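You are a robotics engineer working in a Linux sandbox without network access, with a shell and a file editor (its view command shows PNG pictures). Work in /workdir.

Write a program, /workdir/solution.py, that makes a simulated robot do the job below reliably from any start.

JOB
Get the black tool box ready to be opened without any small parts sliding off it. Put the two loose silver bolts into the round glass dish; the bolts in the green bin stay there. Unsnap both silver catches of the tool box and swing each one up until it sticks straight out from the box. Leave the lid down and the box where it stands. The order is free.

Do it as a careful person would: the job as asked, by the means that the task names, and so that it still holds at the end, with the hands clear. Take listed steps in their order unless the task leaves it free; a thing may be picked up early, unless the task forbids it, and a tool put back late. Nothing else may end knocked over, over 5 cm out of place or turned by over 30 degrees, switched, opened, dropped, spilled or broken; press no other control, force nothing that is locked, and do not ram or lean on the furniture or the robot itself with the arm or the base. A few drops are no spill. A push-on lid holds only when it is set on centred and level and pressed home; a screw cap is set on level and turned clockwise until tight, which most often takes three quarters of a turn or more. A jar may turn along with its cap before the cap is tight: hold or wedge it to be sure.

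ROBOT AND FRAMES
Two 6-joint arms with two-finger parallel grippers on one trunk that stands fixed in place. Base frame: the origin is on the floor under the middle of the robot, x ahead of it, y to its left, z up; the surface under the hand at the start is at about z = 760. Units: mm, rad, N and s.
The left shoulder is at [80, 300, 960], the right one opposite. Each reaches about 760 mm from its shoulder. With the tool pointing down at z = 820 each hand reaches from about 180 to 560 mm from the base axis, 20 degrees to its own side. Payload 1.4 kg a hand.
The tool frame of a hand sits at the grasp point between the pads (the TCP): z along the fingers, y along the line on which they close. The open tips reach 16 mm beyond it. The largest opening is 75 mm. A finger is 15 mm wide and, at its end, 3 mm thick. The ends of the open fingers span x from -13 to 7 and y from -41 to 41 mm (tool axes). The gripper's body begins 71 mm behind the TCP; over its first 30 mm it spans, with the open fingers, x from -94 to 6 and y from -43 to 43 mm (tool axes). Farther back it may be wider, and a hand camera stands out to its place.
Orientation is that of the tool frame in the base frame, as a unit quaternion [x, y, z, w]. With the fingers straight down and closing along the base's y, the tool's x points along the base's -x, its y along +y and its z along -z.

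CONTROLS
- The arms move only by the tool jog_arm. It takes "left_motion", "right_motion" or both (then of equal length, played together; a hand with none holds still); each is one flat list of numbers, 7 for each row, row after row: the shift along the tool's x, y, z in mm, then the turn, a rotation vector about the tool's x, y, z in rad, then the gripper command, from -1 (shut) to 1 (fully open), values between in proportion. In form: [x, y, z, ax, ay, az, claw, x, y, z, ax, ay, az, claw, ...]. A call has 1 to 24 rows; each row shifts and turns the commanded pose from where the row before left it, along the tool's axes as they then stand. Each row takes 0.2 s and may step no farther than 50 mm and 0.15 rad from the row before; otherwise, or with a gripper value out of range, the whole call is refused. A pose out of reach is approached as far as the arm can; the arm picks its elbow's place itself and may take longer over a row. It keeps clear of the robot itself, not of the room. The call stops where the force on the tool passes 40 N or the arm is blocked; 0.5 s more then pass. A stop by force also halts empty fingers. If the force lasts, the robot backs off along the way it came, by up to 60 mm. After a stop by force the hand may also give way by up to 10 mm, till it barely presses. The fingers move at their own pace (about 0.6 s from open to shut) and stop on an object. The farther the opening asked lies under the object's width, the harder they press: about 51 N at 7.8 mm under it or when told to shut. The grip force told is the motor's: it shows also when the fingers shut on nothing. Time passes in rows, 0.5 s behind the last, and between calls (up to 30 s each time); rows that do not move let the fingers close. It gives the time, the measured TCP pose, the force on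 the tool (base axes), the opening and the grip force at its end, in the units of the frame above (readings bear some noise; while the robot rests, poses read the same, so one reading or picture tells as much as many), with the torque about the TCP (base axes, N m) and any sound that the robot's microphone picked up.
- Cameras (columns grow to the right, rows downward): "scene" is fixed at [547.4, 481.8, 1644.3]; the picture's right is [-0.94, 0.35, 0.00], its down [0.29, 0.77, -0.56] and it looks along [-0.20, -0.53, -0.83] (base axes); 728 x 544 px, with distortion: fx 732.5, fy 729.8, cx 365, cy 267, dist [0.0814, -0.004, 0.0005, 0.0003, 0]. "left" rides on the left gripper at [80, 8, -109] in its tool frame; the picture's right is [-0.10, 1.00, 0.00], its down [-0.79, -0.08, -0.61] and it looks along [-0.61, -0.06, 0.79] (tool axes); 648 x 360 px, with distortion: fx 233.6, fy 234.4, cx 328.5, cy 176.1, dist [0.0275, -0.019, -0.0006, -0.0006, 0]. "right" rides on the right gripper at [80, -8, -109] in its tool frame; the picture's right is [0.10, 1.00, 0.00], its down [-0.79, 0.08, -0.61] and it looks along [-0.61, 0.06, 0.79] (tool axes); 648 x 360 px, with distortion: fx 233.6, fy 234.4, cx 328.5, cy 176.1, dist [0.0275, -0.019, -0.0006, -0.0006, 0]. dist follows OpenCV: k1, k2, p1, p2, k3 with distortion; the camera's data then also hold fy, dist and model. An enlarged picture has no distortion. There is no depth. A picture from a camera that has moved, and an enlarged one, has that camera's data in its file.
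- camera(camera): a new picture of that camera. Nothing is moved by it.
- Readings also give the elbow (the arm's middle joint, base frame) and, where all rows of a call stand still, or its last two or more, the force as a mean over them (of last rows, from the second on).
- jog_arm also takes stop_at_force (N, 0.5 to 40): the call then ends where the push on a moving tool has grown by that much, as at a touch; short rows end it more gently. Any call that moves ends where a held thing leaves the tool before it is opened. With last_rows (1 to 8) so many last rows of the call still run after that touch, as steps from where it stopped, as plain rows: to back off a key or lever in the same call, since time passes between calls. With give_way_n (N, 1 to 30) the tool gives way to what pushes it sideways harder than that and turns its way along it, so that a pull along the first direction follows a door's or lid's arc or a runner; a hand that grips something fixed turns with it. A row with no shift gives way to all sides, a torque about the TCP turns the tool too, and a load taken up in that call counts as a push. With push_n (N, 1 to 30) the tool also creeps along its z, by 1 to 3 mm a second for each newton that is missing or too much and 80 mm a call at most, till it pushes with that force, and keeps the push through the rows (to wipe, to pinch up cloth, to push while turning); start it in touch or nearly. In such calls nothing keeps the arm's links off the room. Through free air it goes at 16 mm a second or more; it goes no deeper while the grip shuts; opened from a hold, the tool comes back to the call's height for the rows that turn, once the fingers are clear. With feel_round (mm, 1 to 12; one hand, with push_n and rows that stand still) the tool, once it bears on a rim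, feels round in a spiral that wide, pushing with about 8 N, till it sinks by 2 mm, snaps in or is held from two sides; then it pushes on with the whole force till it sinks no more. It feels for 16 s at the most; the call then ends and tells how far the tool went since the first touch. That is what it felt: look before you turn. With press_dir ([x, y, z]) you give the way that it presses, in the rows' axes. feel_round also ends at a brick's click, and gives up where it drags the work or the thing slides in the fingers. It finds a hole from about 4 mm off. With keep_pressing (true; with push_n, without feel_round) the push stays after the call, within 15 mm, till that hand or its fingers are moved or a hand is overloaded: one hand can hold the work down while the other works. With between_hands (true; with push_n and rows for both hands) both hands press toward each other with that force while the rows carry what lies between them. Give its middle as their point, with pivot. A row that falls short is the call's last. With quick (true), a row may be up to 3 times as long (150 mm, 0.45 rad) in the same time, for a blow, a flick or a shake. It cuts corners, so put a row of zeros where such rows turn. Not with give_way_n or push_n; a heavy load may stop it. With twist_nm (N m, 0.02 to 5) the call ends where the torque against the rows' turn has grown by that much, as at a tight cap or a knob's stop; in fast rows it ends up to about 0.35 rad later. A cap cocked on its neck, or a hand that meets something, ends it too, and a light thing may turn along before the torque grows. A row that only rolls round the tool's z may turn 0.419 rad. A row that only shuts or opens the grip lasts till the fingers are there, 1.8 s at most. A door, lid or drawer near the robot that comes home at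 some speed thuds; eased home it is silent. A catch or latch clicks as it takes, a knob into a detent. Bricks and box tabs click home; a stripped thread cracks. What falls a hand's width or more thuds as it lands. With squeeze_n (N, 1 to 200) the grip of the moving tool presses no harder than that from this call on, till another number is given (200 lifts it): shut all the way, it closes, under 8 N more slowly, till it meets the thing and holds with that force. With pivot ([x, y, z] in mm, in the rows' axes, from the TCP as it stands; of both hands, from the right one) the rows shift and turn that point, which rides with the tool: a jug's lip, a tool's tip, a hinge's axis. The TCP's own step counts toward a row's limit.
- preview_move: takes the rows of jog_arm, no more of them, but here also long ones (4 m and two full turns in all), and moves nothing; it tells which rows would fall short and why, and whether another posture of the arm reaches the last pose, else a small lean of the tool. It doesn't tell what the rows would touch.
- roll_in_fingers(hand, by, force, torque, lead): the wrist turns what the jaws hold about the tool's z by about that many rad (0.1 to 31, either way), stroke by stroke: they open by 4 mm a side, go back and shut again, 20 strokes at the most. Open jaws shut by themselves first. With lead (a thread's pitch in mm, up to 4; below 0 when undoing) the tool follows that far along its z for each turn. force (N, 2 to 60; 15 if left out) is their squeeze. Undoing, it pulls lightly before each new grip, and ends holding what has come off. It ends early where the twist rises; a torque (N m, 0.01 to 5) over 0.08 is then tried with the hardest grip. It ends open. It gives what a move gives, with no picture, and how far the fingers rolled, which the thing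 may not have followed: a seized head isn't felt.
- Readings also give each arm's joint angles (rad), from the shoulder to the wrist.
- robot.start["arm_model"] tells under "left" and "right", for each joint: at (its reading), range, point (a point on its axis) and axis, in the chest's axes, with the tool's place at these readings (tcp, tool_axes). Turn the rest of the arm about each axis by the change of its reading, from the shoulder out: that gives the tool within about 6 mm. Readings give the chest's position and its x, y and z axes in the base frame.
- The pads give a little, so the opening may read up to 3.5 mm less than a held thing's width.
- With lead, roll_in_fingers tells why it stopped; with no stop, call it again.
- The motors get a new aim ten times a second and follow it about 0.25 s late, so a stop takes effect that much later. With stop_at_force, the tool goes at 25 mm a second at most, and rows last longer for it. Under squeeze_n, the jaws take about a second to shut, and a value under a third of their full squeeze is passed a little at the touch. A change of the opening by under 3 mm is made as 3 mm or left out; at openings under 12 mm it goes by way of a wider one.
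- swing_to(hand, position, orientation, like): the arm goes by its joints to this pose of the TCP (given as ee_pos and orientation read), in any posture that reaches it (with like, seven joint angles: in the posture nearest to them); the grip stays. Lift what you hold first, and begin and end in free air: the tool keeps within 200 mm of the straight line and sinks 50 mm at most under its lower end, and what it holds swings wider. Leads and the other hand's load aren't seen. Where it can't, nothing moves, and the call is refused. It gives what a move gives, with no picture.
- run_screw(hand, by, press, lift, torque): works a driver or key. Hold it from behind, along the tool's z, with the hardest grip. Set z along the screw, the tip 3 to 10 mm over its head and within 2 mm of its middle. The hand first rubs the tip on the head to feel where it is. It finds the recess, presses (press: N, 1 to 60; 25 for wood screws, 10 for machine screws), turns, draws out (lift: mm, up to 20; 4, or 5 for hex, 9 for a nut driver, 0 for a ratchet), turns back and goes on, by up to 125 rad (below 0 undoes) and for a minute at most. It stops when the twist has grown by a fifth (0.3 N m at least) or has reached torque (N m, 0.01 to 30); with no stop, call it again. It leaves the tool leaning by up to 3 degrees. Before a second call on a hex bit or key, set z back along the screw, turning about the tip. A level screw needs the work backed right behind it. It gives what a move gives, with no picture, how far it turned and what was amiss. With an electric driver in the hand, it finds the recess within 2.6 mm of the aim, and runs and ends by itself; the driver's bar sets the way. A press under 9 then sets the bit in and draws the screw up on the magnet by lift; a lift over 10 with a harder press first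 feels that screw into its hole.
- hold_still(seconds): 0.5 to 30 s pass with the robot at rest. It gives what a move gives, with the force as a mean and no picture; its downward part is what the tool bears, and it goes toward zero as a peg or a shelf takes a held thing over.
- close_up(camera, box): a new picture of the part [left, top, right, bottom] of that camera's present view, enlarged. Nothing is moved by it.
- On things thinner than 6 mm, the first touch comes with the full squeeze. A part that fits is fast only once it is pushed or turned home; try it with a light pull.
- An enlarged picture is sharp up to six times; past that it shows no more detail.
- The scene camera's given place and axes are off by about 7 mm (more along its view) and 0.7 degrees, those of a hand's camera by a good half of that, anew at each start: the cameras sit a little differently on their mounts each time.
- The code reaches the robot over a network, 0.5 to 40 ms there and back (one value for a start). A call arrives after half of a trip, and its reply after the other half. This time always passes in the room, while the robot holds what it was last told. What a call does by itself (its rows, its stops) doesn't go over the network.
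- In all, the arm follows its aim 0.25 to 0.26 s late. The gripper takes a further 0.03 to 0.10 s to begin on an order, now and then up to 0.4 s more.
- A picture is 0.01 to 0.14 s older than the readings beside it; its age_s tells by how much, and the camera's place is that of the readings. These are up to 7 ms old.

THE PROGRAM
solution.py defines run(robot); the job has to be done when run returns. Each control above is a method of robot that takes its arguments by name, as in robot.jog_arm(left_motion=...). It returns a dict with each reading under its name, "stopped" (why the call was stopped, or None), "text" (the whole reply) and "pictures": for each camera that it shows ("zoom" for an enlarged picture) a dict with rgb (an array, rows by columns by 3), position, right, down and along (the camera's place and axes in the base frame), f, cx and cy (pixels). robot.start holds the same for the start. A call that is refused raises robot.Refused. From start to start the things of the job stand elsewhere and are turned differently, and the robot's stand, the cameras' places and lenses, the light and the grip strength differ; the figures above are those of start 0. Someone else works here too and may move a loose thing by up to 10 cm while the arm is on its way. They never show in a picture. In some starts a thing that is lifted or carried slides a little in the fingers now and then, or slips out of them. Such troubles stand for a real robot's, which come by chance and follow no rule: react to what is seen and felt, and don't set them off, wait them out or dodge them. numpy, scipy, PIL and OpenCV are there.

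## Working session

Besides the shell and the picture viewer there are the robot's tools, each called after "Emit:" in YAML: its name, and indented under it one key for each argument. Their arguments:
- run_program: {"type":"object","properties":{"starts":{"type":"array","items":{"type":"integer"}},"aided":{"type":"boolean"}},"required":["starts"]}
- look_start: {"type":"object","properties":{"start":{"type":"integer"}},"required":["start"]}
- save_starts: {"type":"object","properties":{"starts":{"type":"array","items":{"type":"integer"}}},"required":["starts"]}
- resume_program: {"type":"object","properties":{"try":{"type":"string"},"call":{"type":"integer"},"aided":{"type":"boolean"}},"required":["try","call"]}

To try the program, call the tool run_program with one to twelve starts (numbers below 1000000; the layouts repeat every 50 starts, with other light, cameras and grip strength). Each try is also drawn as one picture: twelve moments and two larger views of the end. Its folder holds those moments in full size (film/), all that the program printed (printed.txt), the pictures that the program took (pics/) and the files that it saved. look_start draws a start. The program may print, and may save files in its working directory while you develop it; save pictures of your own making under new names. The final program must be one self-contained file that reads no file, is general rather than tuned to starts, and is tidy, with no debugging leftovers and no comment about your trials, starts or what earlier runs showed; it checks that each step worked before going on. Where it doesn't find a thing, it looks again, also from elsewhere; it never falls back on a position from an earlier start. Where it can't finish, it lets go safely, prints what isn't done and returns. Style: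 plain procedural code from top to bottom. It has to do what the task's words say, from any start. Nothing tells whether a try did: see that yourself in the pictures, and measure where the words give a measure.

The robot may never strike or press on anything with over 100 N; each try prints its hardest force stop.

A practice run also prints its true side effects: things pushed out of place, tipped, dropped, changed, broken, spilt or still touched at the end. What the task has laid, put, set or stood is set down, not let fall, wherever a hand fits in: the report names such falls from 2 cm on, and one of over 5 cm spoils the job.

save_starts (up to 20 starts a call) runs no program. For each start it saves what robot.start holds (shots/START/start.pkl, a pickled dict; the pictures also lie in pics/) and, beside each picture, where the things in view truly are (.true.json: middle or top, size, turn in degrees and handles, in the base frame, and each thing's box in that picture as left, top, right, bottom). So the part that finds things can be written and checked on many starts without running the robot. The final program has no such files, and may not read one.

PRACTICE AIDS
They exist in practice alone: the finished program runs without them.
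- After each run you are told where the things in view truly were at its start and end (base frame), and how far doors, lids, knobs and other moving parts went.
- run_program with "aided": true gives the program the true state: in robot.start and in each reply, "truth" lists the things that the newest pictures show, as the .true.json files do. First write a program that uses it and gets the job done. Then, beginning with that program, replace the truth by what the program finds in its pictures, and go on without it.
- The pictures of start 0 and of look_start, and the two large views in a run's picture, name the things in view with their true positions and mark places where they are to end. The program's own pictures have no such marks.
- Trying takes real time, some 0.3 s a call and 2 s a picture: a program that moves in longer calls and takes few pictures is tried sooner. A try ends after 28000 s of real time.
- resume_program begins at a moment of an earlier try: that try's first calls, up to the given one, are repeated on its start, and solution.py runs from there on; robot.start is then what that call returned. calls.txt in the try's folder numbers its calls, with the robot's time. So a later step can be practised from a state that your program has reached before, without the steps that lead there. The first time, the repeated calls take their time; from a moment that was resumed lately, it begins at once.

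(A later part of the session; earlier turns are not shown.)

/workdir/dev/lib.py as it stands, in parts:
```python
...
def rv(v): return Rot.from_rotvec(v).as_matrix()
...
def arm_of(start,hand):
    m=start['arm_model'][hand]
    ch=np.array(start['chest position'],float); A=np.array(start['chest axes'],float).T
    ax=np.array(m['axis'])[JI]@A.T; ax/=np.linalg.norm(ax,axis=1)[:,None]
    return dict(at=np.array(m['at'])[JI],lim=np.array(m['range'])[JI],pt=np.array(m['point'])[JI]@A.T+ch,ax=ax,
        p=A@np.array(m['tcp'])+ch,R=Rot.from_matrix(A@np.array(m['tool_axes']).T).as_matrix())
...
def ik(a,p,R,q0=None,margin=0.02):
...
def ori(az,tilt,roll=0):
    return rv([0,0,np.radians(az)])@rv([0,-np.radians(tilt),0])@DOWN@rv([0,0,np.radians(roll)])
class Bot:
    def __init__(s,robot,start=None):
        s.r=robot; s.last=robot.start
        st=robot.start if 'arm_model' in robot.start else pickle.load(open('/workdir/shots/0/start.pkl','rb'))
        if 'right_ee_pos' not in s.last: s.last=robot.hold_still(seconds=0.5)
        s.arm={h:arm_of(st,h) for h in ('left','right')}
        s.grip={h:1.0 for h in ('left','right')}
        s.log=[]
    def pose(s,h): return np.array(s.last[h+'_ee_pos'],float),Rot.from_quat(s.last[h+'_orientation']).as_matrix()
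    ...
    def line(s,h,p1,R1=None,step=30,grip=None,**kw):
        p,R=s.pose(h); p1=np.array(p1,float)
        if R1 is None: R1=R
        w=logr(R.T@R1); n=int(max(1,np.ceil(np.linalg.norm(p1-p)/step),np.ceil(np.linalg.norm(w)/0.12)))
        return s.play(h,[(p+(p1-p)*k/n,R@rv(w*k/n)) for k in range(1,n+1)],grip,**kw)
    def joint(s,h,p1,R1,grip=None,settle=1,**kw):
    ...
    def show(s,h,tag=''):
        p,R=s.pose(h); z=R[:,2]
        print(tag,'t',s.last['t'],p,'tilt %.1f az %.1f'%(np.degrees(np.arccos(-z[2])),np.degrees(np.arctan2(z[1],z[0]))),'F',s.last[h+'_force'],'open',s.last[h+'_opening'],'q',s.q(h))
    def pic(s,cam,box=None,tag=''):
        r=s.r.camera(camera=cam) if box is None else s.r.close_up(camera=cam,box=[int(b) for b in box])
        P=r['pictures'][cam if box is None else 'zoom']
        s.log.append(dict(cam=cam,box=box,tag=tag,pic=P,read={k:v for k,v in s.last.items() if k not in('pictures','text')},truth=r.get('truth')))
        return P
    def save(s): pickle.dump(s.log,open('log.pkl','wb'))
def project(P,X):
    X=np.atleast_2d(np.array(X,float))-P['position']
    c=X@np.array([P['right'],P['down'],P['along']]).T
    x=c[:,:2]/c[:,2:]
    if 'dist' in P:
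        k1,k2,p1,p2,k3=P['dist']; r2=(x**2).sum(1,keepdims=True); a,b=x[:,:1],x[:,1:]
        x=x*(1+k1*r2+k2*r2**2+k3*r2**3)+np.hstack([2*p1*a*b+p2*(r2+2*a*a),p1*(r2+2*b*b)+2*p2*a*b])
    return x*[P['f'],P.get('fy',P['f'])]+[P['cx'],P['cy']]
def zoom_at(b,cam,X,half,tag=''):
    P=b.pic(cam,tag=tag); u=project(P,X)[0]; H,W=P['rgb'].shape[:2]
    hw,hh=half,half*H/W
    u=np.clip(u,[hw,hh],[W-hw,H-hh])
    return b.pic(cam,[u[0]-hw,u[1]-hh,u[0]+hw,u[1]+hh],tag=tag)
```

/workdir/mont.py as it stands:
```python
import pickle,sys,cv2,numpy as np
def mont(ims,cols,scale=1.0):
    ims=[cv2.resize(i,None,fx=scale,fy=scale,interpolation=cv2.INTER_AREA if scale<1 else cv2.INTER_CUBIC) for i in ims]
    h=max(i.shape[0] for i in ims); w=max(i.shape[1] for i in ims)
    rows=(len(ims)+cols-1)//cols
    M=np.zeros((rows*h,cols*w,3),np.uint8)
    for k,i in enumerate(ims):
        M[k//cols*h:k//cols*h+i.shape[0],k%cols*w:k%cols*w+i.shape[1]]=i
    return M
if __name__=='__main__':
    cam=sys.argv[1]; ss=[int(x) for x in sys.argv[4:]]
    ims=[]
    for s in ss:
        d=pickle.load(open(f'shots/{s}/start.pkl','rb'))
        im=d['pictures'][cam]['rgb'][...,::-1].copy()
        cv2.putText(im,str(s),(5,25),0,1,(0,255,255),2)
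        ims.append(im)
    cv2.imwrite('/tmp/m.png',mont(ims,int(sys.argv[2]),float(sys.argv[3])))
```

View /tmp/m.png

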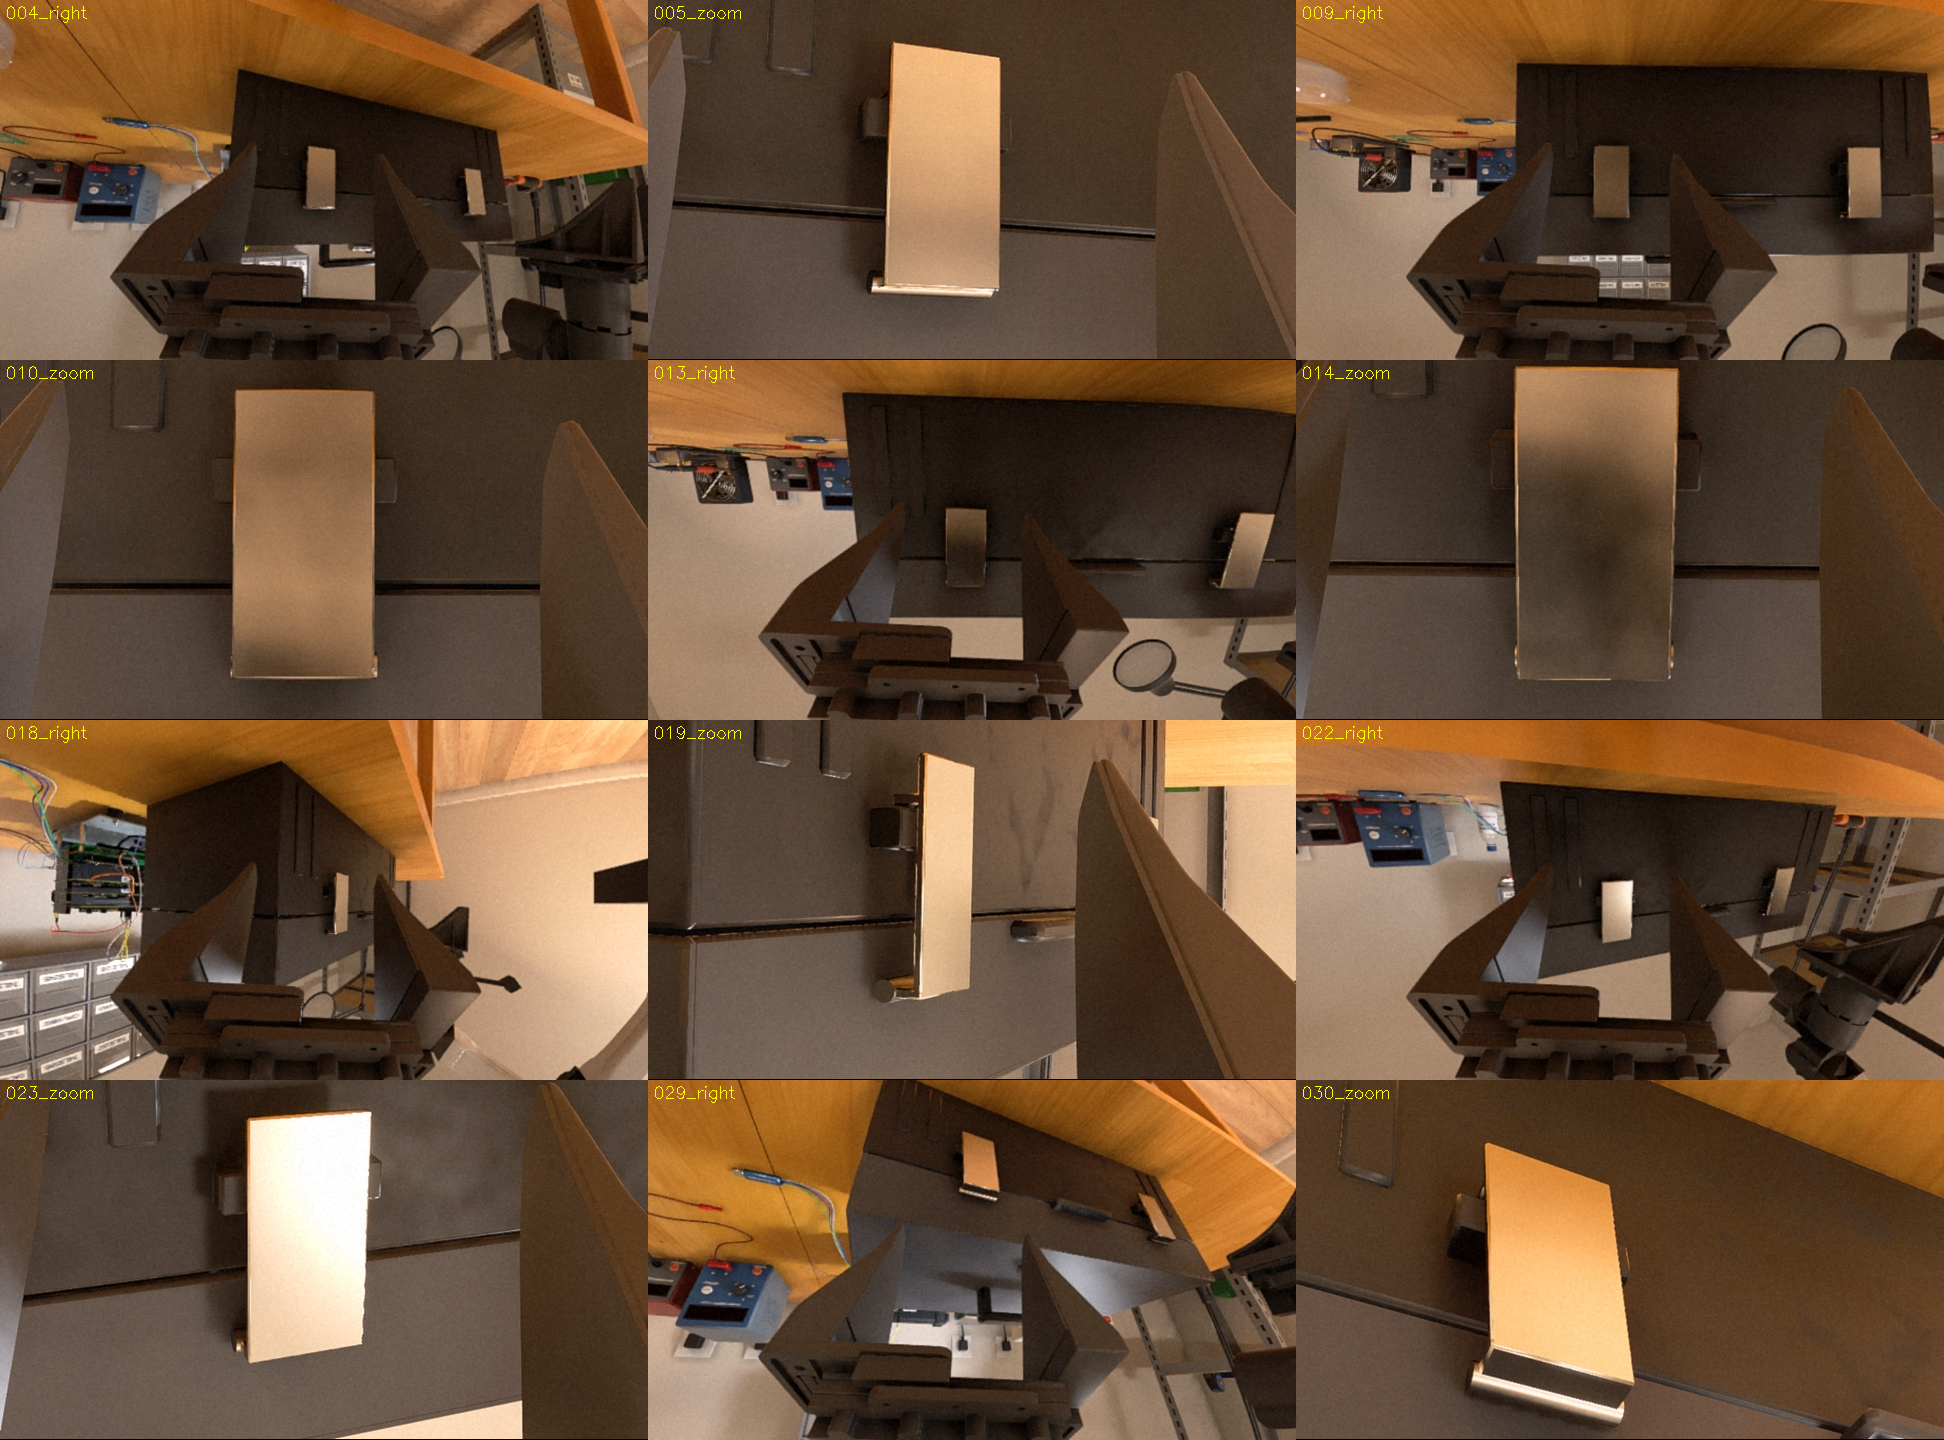

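```bash
cd /workdir && cat > dev/fit.py <<'E'
import sys; sys.path.insert(0,'/workdir/dev'); sys.path.insert(0,'/workdir')
from lib import *
from scipy.ndimage import map_coordinates, gaussian_filter
DIM=dict(xf=-95.5,xk=104.5,hy=200,zb=760,zt=936,cx=-107.5,cw=15,cz0=840,cz1=900,cy=112,hx=4.5,hw=8,hl=60,hz=970)
def edges(D):
    E=[]
    def cuboid(x0,x1,y0,y1,z0,z1,only=None,kind=0):
        lo=np.array([x0,y0,z0],float);hi=np.array([x1,y1,z1],float)
        for a in range(3):
            b,c=(a+1)%3,(a+2)%3
            for sb in(-1,1):
                for sc in(-1,1):
                    p=lo.copy();p[b]=hi[b] if sb>0 else lo[b];p[c]=hi[c] if sc>0 else lo[c]
                    q=p.copy();q[a]=hi[a]
                    n1=np.eye(3)[b]*sb;n2=np.eye(3)[c]*sc
                    if n1[2]<0 or n2[2]<0:
                        if kind==0: n1=n2=n1 if n2[2]<0 else n2
                    E.append((p,q,n1,n2,kind))
    cuboid(D['xf'],D['xk'],-D['hy'],D['hy'],D['zb'],D['zt'])
    nx=np.array([-1.,0,0])
    for s in(-1,1):
        c=[np.array([D['cx'],s*D['cy']+a*D['cw'],z]) for a,z in[(-1,D['cz0']),(1,D['cz0']),(1,D['cz1']),(-1,D['cz1'])]]
        for i in range(4): E.append((c[i],c[(i+1)%4],nx,nx,1))
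    return E
def samples(D):
    out=[]
    for p,q,n1,n2,k in edges(D):
        n=8 if k==1 else 30
        for t in (np.arange(n)+.5)/n*.9+.05: out.append(np.r_[p+(q-p)*t,(q-p)/np.linalg.norm(q-p),n1,n2,k])
    return np.array(out)
def moved(P,x):
    Q=dict(P); R=rv(x[3:6]); Q['position']=P['position']+x[:3]
    for k in('right','down','along'): Q[k]=R@P[k]
    return Q
def ortho(P):
    R=Rot.from_matrix(np.array([P['right'],P['down'],P['along']]).T).as_matrix()
    Q=dict(P);Q['right'],Q['down'],Q['along']=R.T; return Q
def grip_mask(hand):
    m=np.zeros((360,648),np.uint8)
    pts=np.array([(262,128),(240,128),(180,200),(95,262),(150,360),(470,360),(500,255),(440,195),(392,135),(365,135),(365,250),(262,240)])
    if hand=='left': pts=pts*[-1,1]+[657,0]
    cv2.fillPoly(m,[pts],1); return cv2.dilate(m,np.ones((15,15)))>0
def feat(P):
    im=np.sqrt(P['rgb'].astype(np.float32))*16
    return im
def match(P,im,S,org,rad,mask=None):
    X=S[:,:3]+org; v=P['position']-X; v/=np.linalg.norm(v,axis=1)[:,None]
    f1=(v*S[:,6:9]).sum(1);f2=(v*S[:,9:12]).sum(1)
    vis=(np.maximum(f1,f2)>0.1)&(-v@P['along']>0.45)
    u=project(P,X); t=project(P,X+S[:,3:6])-u; t/=np.linalg.norm(t,axis=1)[:,None]+1e-9; n=t@np.array([[0,1],[-1,0]])
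    H,W=im.shape[:2]
    vis&=(u[:,0]>3)&(u[:,0]<W-4)&(u[:,1]>3)&(u[:,1]<H-4)
    if mask is not None: vis[vis]&=~mask[u[vis,1].astype(int),u[vis,0].astype(int)]
    i=np.nonzero(vis)[0]; s=np.arange(-rad-1,rad+1.01,.5)
    prof=0
    for a in(-2,-1,0,1,2):
        g=u[i,None]+s[None,:,None]*n[i,None]+a*t[i,None]
        prof=prof+cv2.remap(im,g[...,0].astype(np.float32),g[...,1].astype(np.float32),cv2.INTER_LINEAR,borderMode=cv2.BORDER_REPLICATE)/5
    G=np.linalg.norm(prof[:,2:]-prof[:,:-2],axis=2); s=s[1:-1]
    return i,u[i],n[i],s,G
def peaks(s,G):
    k=G[:,1:-1].argmax(1)+1; r=np.arange(len(G)); a,b,c=G[r,k-1],G[r,k],G[r,k+1]
    return s[k]+.5*np.clip(.5*(a-c)/np.minimum(a-2*b+c,-1e-6),-1,1),b
def fit(P,org,D=DIM,mask=None,rads=(25,12,6,3,2,2),prior=(15,.08)):
    P=ortho(P); S=samples(D); im=feat(P); x=np.zeros(6)
    for rad in rads:
        i,u,n,s,G=match(moved(P,x),im,S,org,rad,mask)
        d,g=peaks(s,G); ok=g>8; i,u,n,d,g=i[ok],u[ok],n[ok],d[ok],g[ok]
        tgt=u+d[:,None]*n; w=np.minimum(g/30,1)
        if len(i)<10: return None
        def res(x): return np.r_[((project(moved(P,x),S[i,:3]+org)-tgt)*n).sum(1)*w,x[:3]/prior[0]*rad/4,x[3:]/prior[1]*rad/4]
        x=least_squares(res,x,loss='cauchy',f_scale=rad/5,x_scale=[1,1,1,.004,.004,.004]).x
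    r=res(x)[:-6]/w
    return dict(x=x,P=moved(P,x),i=i,tgt=tgt,n=n,w=w,r=r,good=(abs(r)<.7).sum(),tot=len(ok))
def draw(P,org,D=DIM,sc=2,F=None):
    im=cv2.resize(P['rgb'][...,::-1],None,fx=sc,fy=sc,interpolation=cv2.INTER_CUBIC)
    im=(np.sqrt(im/255.)*255).astype(np.uint8)
    S=samples(D); i,u,n,s,G=match(P,feat(P),S,org,2)
    for p in u: cv2.circle(im,tuple(np.round((p+.5)*sc-.5).astype(int)),1,(0,255,0),-1)
    return im
E
cat > /tmp/a.py <<'E'
import sys; sys.path.insert(0,'/workdir/dev')
from fit import *
from mont import mont
L=pickle.load(open('/workdir/runs/007_start1/log.pkl','rb'))
ims=[]
for l in L:
    if l['box'] is None:
        org=np.array([t['centre'] for t in l['truth'] if t['name']=='tool box'][0])*[1,1,0]
        F=fit(l['pic'],org,mask=grip_mask('right'))
        print(org,F['x'][:3],np.degrees(F['x'][3:]),F['good'],F['tot'],np.median(abs(F['r'])))
        ims.append(draw(F['P'],org,sc=1.5))
cv2.imwrite('/tmp/m.png',mont(ims,2))
E
python3 /tmp/a.py
```

```text
[625. 100.   0.] [-7.26 10.03 -0.13] [ 3.53  0.79 -1.85] 97 131 0.17285294234795953
[625. 100.   0.] [-2.42 11.03  1.7 ] [ 3.89  0.28 -1.77] 104 145 0.30376954675369366
[625. 100.   0.] [-2.06 10.86 12.37] [ 4.26  3.17 -0.54] 68 116 0.5322555256947672
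[627. 100.   0.] [-16.07   4.32   0.43] [ 2.07  2.02 -1.96] 106 145 0.29300190226616635
[627. 100.   0.] [ -2.23  21.52 -14.6 ] [ 3.72 -3.64 -3.31] 79 141 0.19490658563655563
[627. 100.   0.] [-7.94 12.86  0.07] [ 2.25  0.79 -3.36] 140 204 0.36212127625214785
```

View /tmp/m.png

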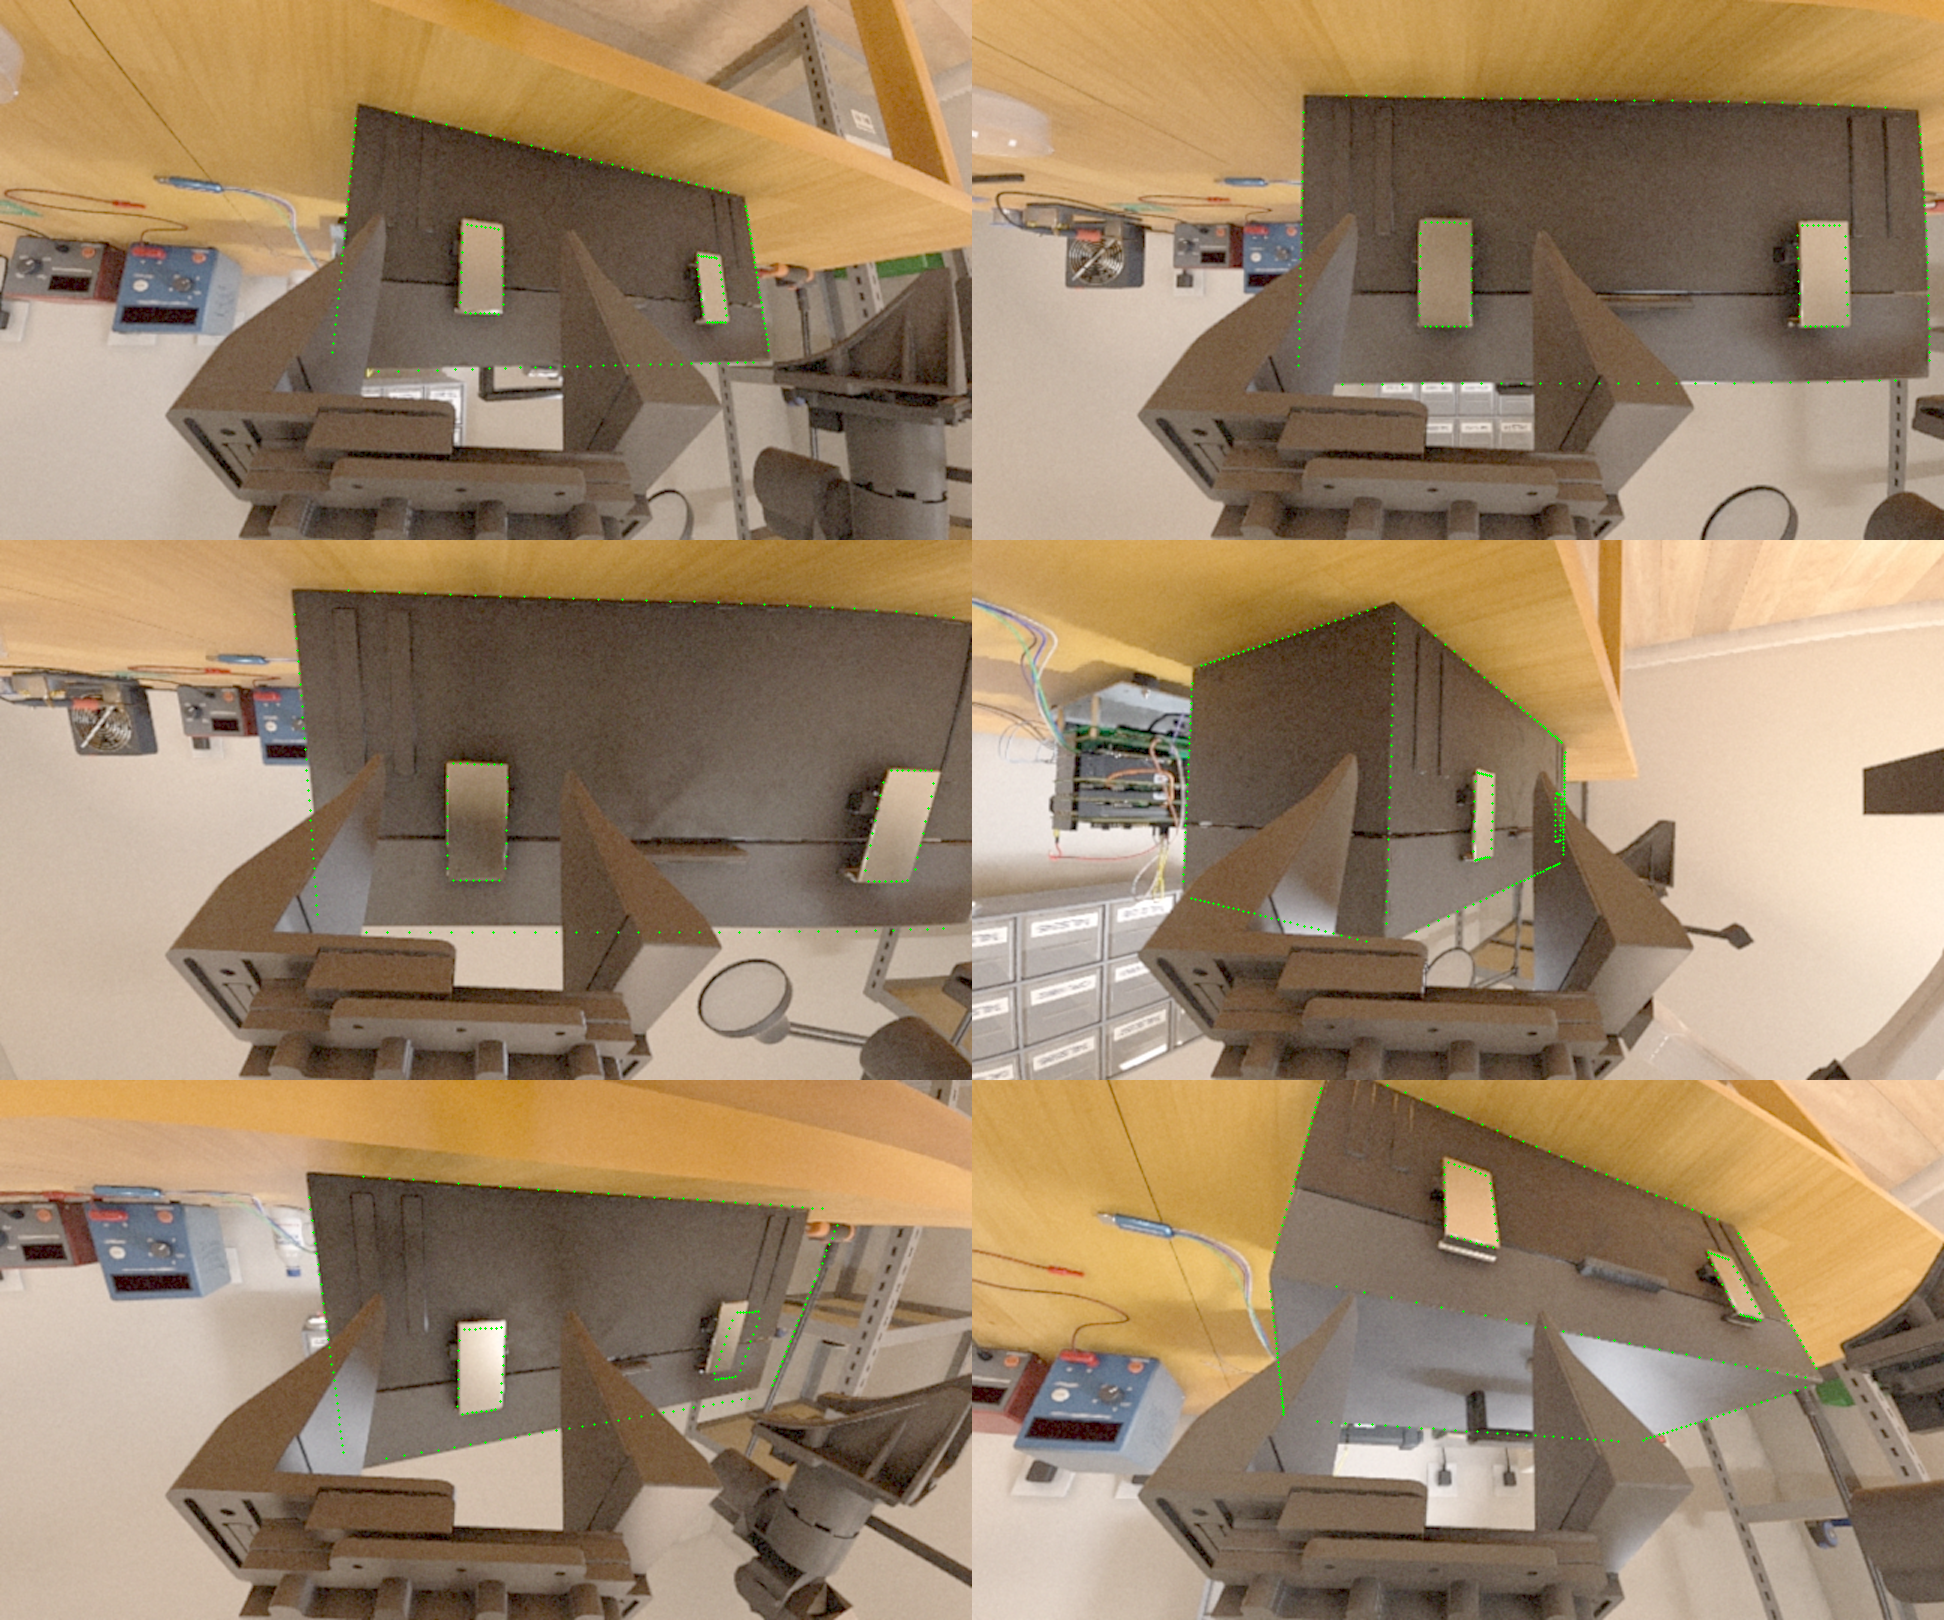

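```bash
cd /workdir && cat > dev/e4.py <<'E'
def run(robot):
    b=Bot(robot)
    T={t['name']:t for t in robot.start['truth']}
    c=np.array(T['tool box']['centre'])*[1,1,0]
    rng=np.random.default_rng(int(c[0]+c[1]))
    zoom_at(b,'scene',c+[0,0,900],170)
    for h,sg,n in (('right',1,22),('left',-1,8)):
        p0,R0=b.pose(h)
        b.line(h,[300,-300*sg,890]); b.joint(h,[330,-300*sg,1040],ori(0,35))
        k=0
        while k<n:
            over=k>=n*0.6
            if over: p=c+[rng.uniform(-120,60),-sg*rng.uniform(20,230),rng.uniform(1050,1100)]; tilt=rng.uniform(30,60)
            else: p=c+[rng.uniform(-330,-200),-sg*rng.uniform(40,330),rng.uniform(860,1100)]; tilt=rng.uniform(20,60)
            if sg*p[1]>0: continue
            az=np.degrees(np.arctan2(c[1]-sg*50-p[1],c[0]+60-p[0]))+rng.uniform(-20,20)
            R=ori(az,tilt,rng.uniform(-50,50))
            q,e=ik(b.arm[h],p,R,b.q(h),0.05)
            if e>1 or p[0]<280: continue
            if over and b.pose(h)[0][2]<1040: b.joint(h,[350,-250*sg,1070],ori(0,45))
            b.joint(h,p,R,settle=0); b.show(h); b.pic(h); k+=1
        b.joint(h,[330,-300*sg,1080],ori(0,45))
        b.joint(h,[300,-330*sg,900],ori(0,0))
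    b.save()
E
cat dev/lib.py dev/e4.py > solution.py
```

```text
(no output)
```

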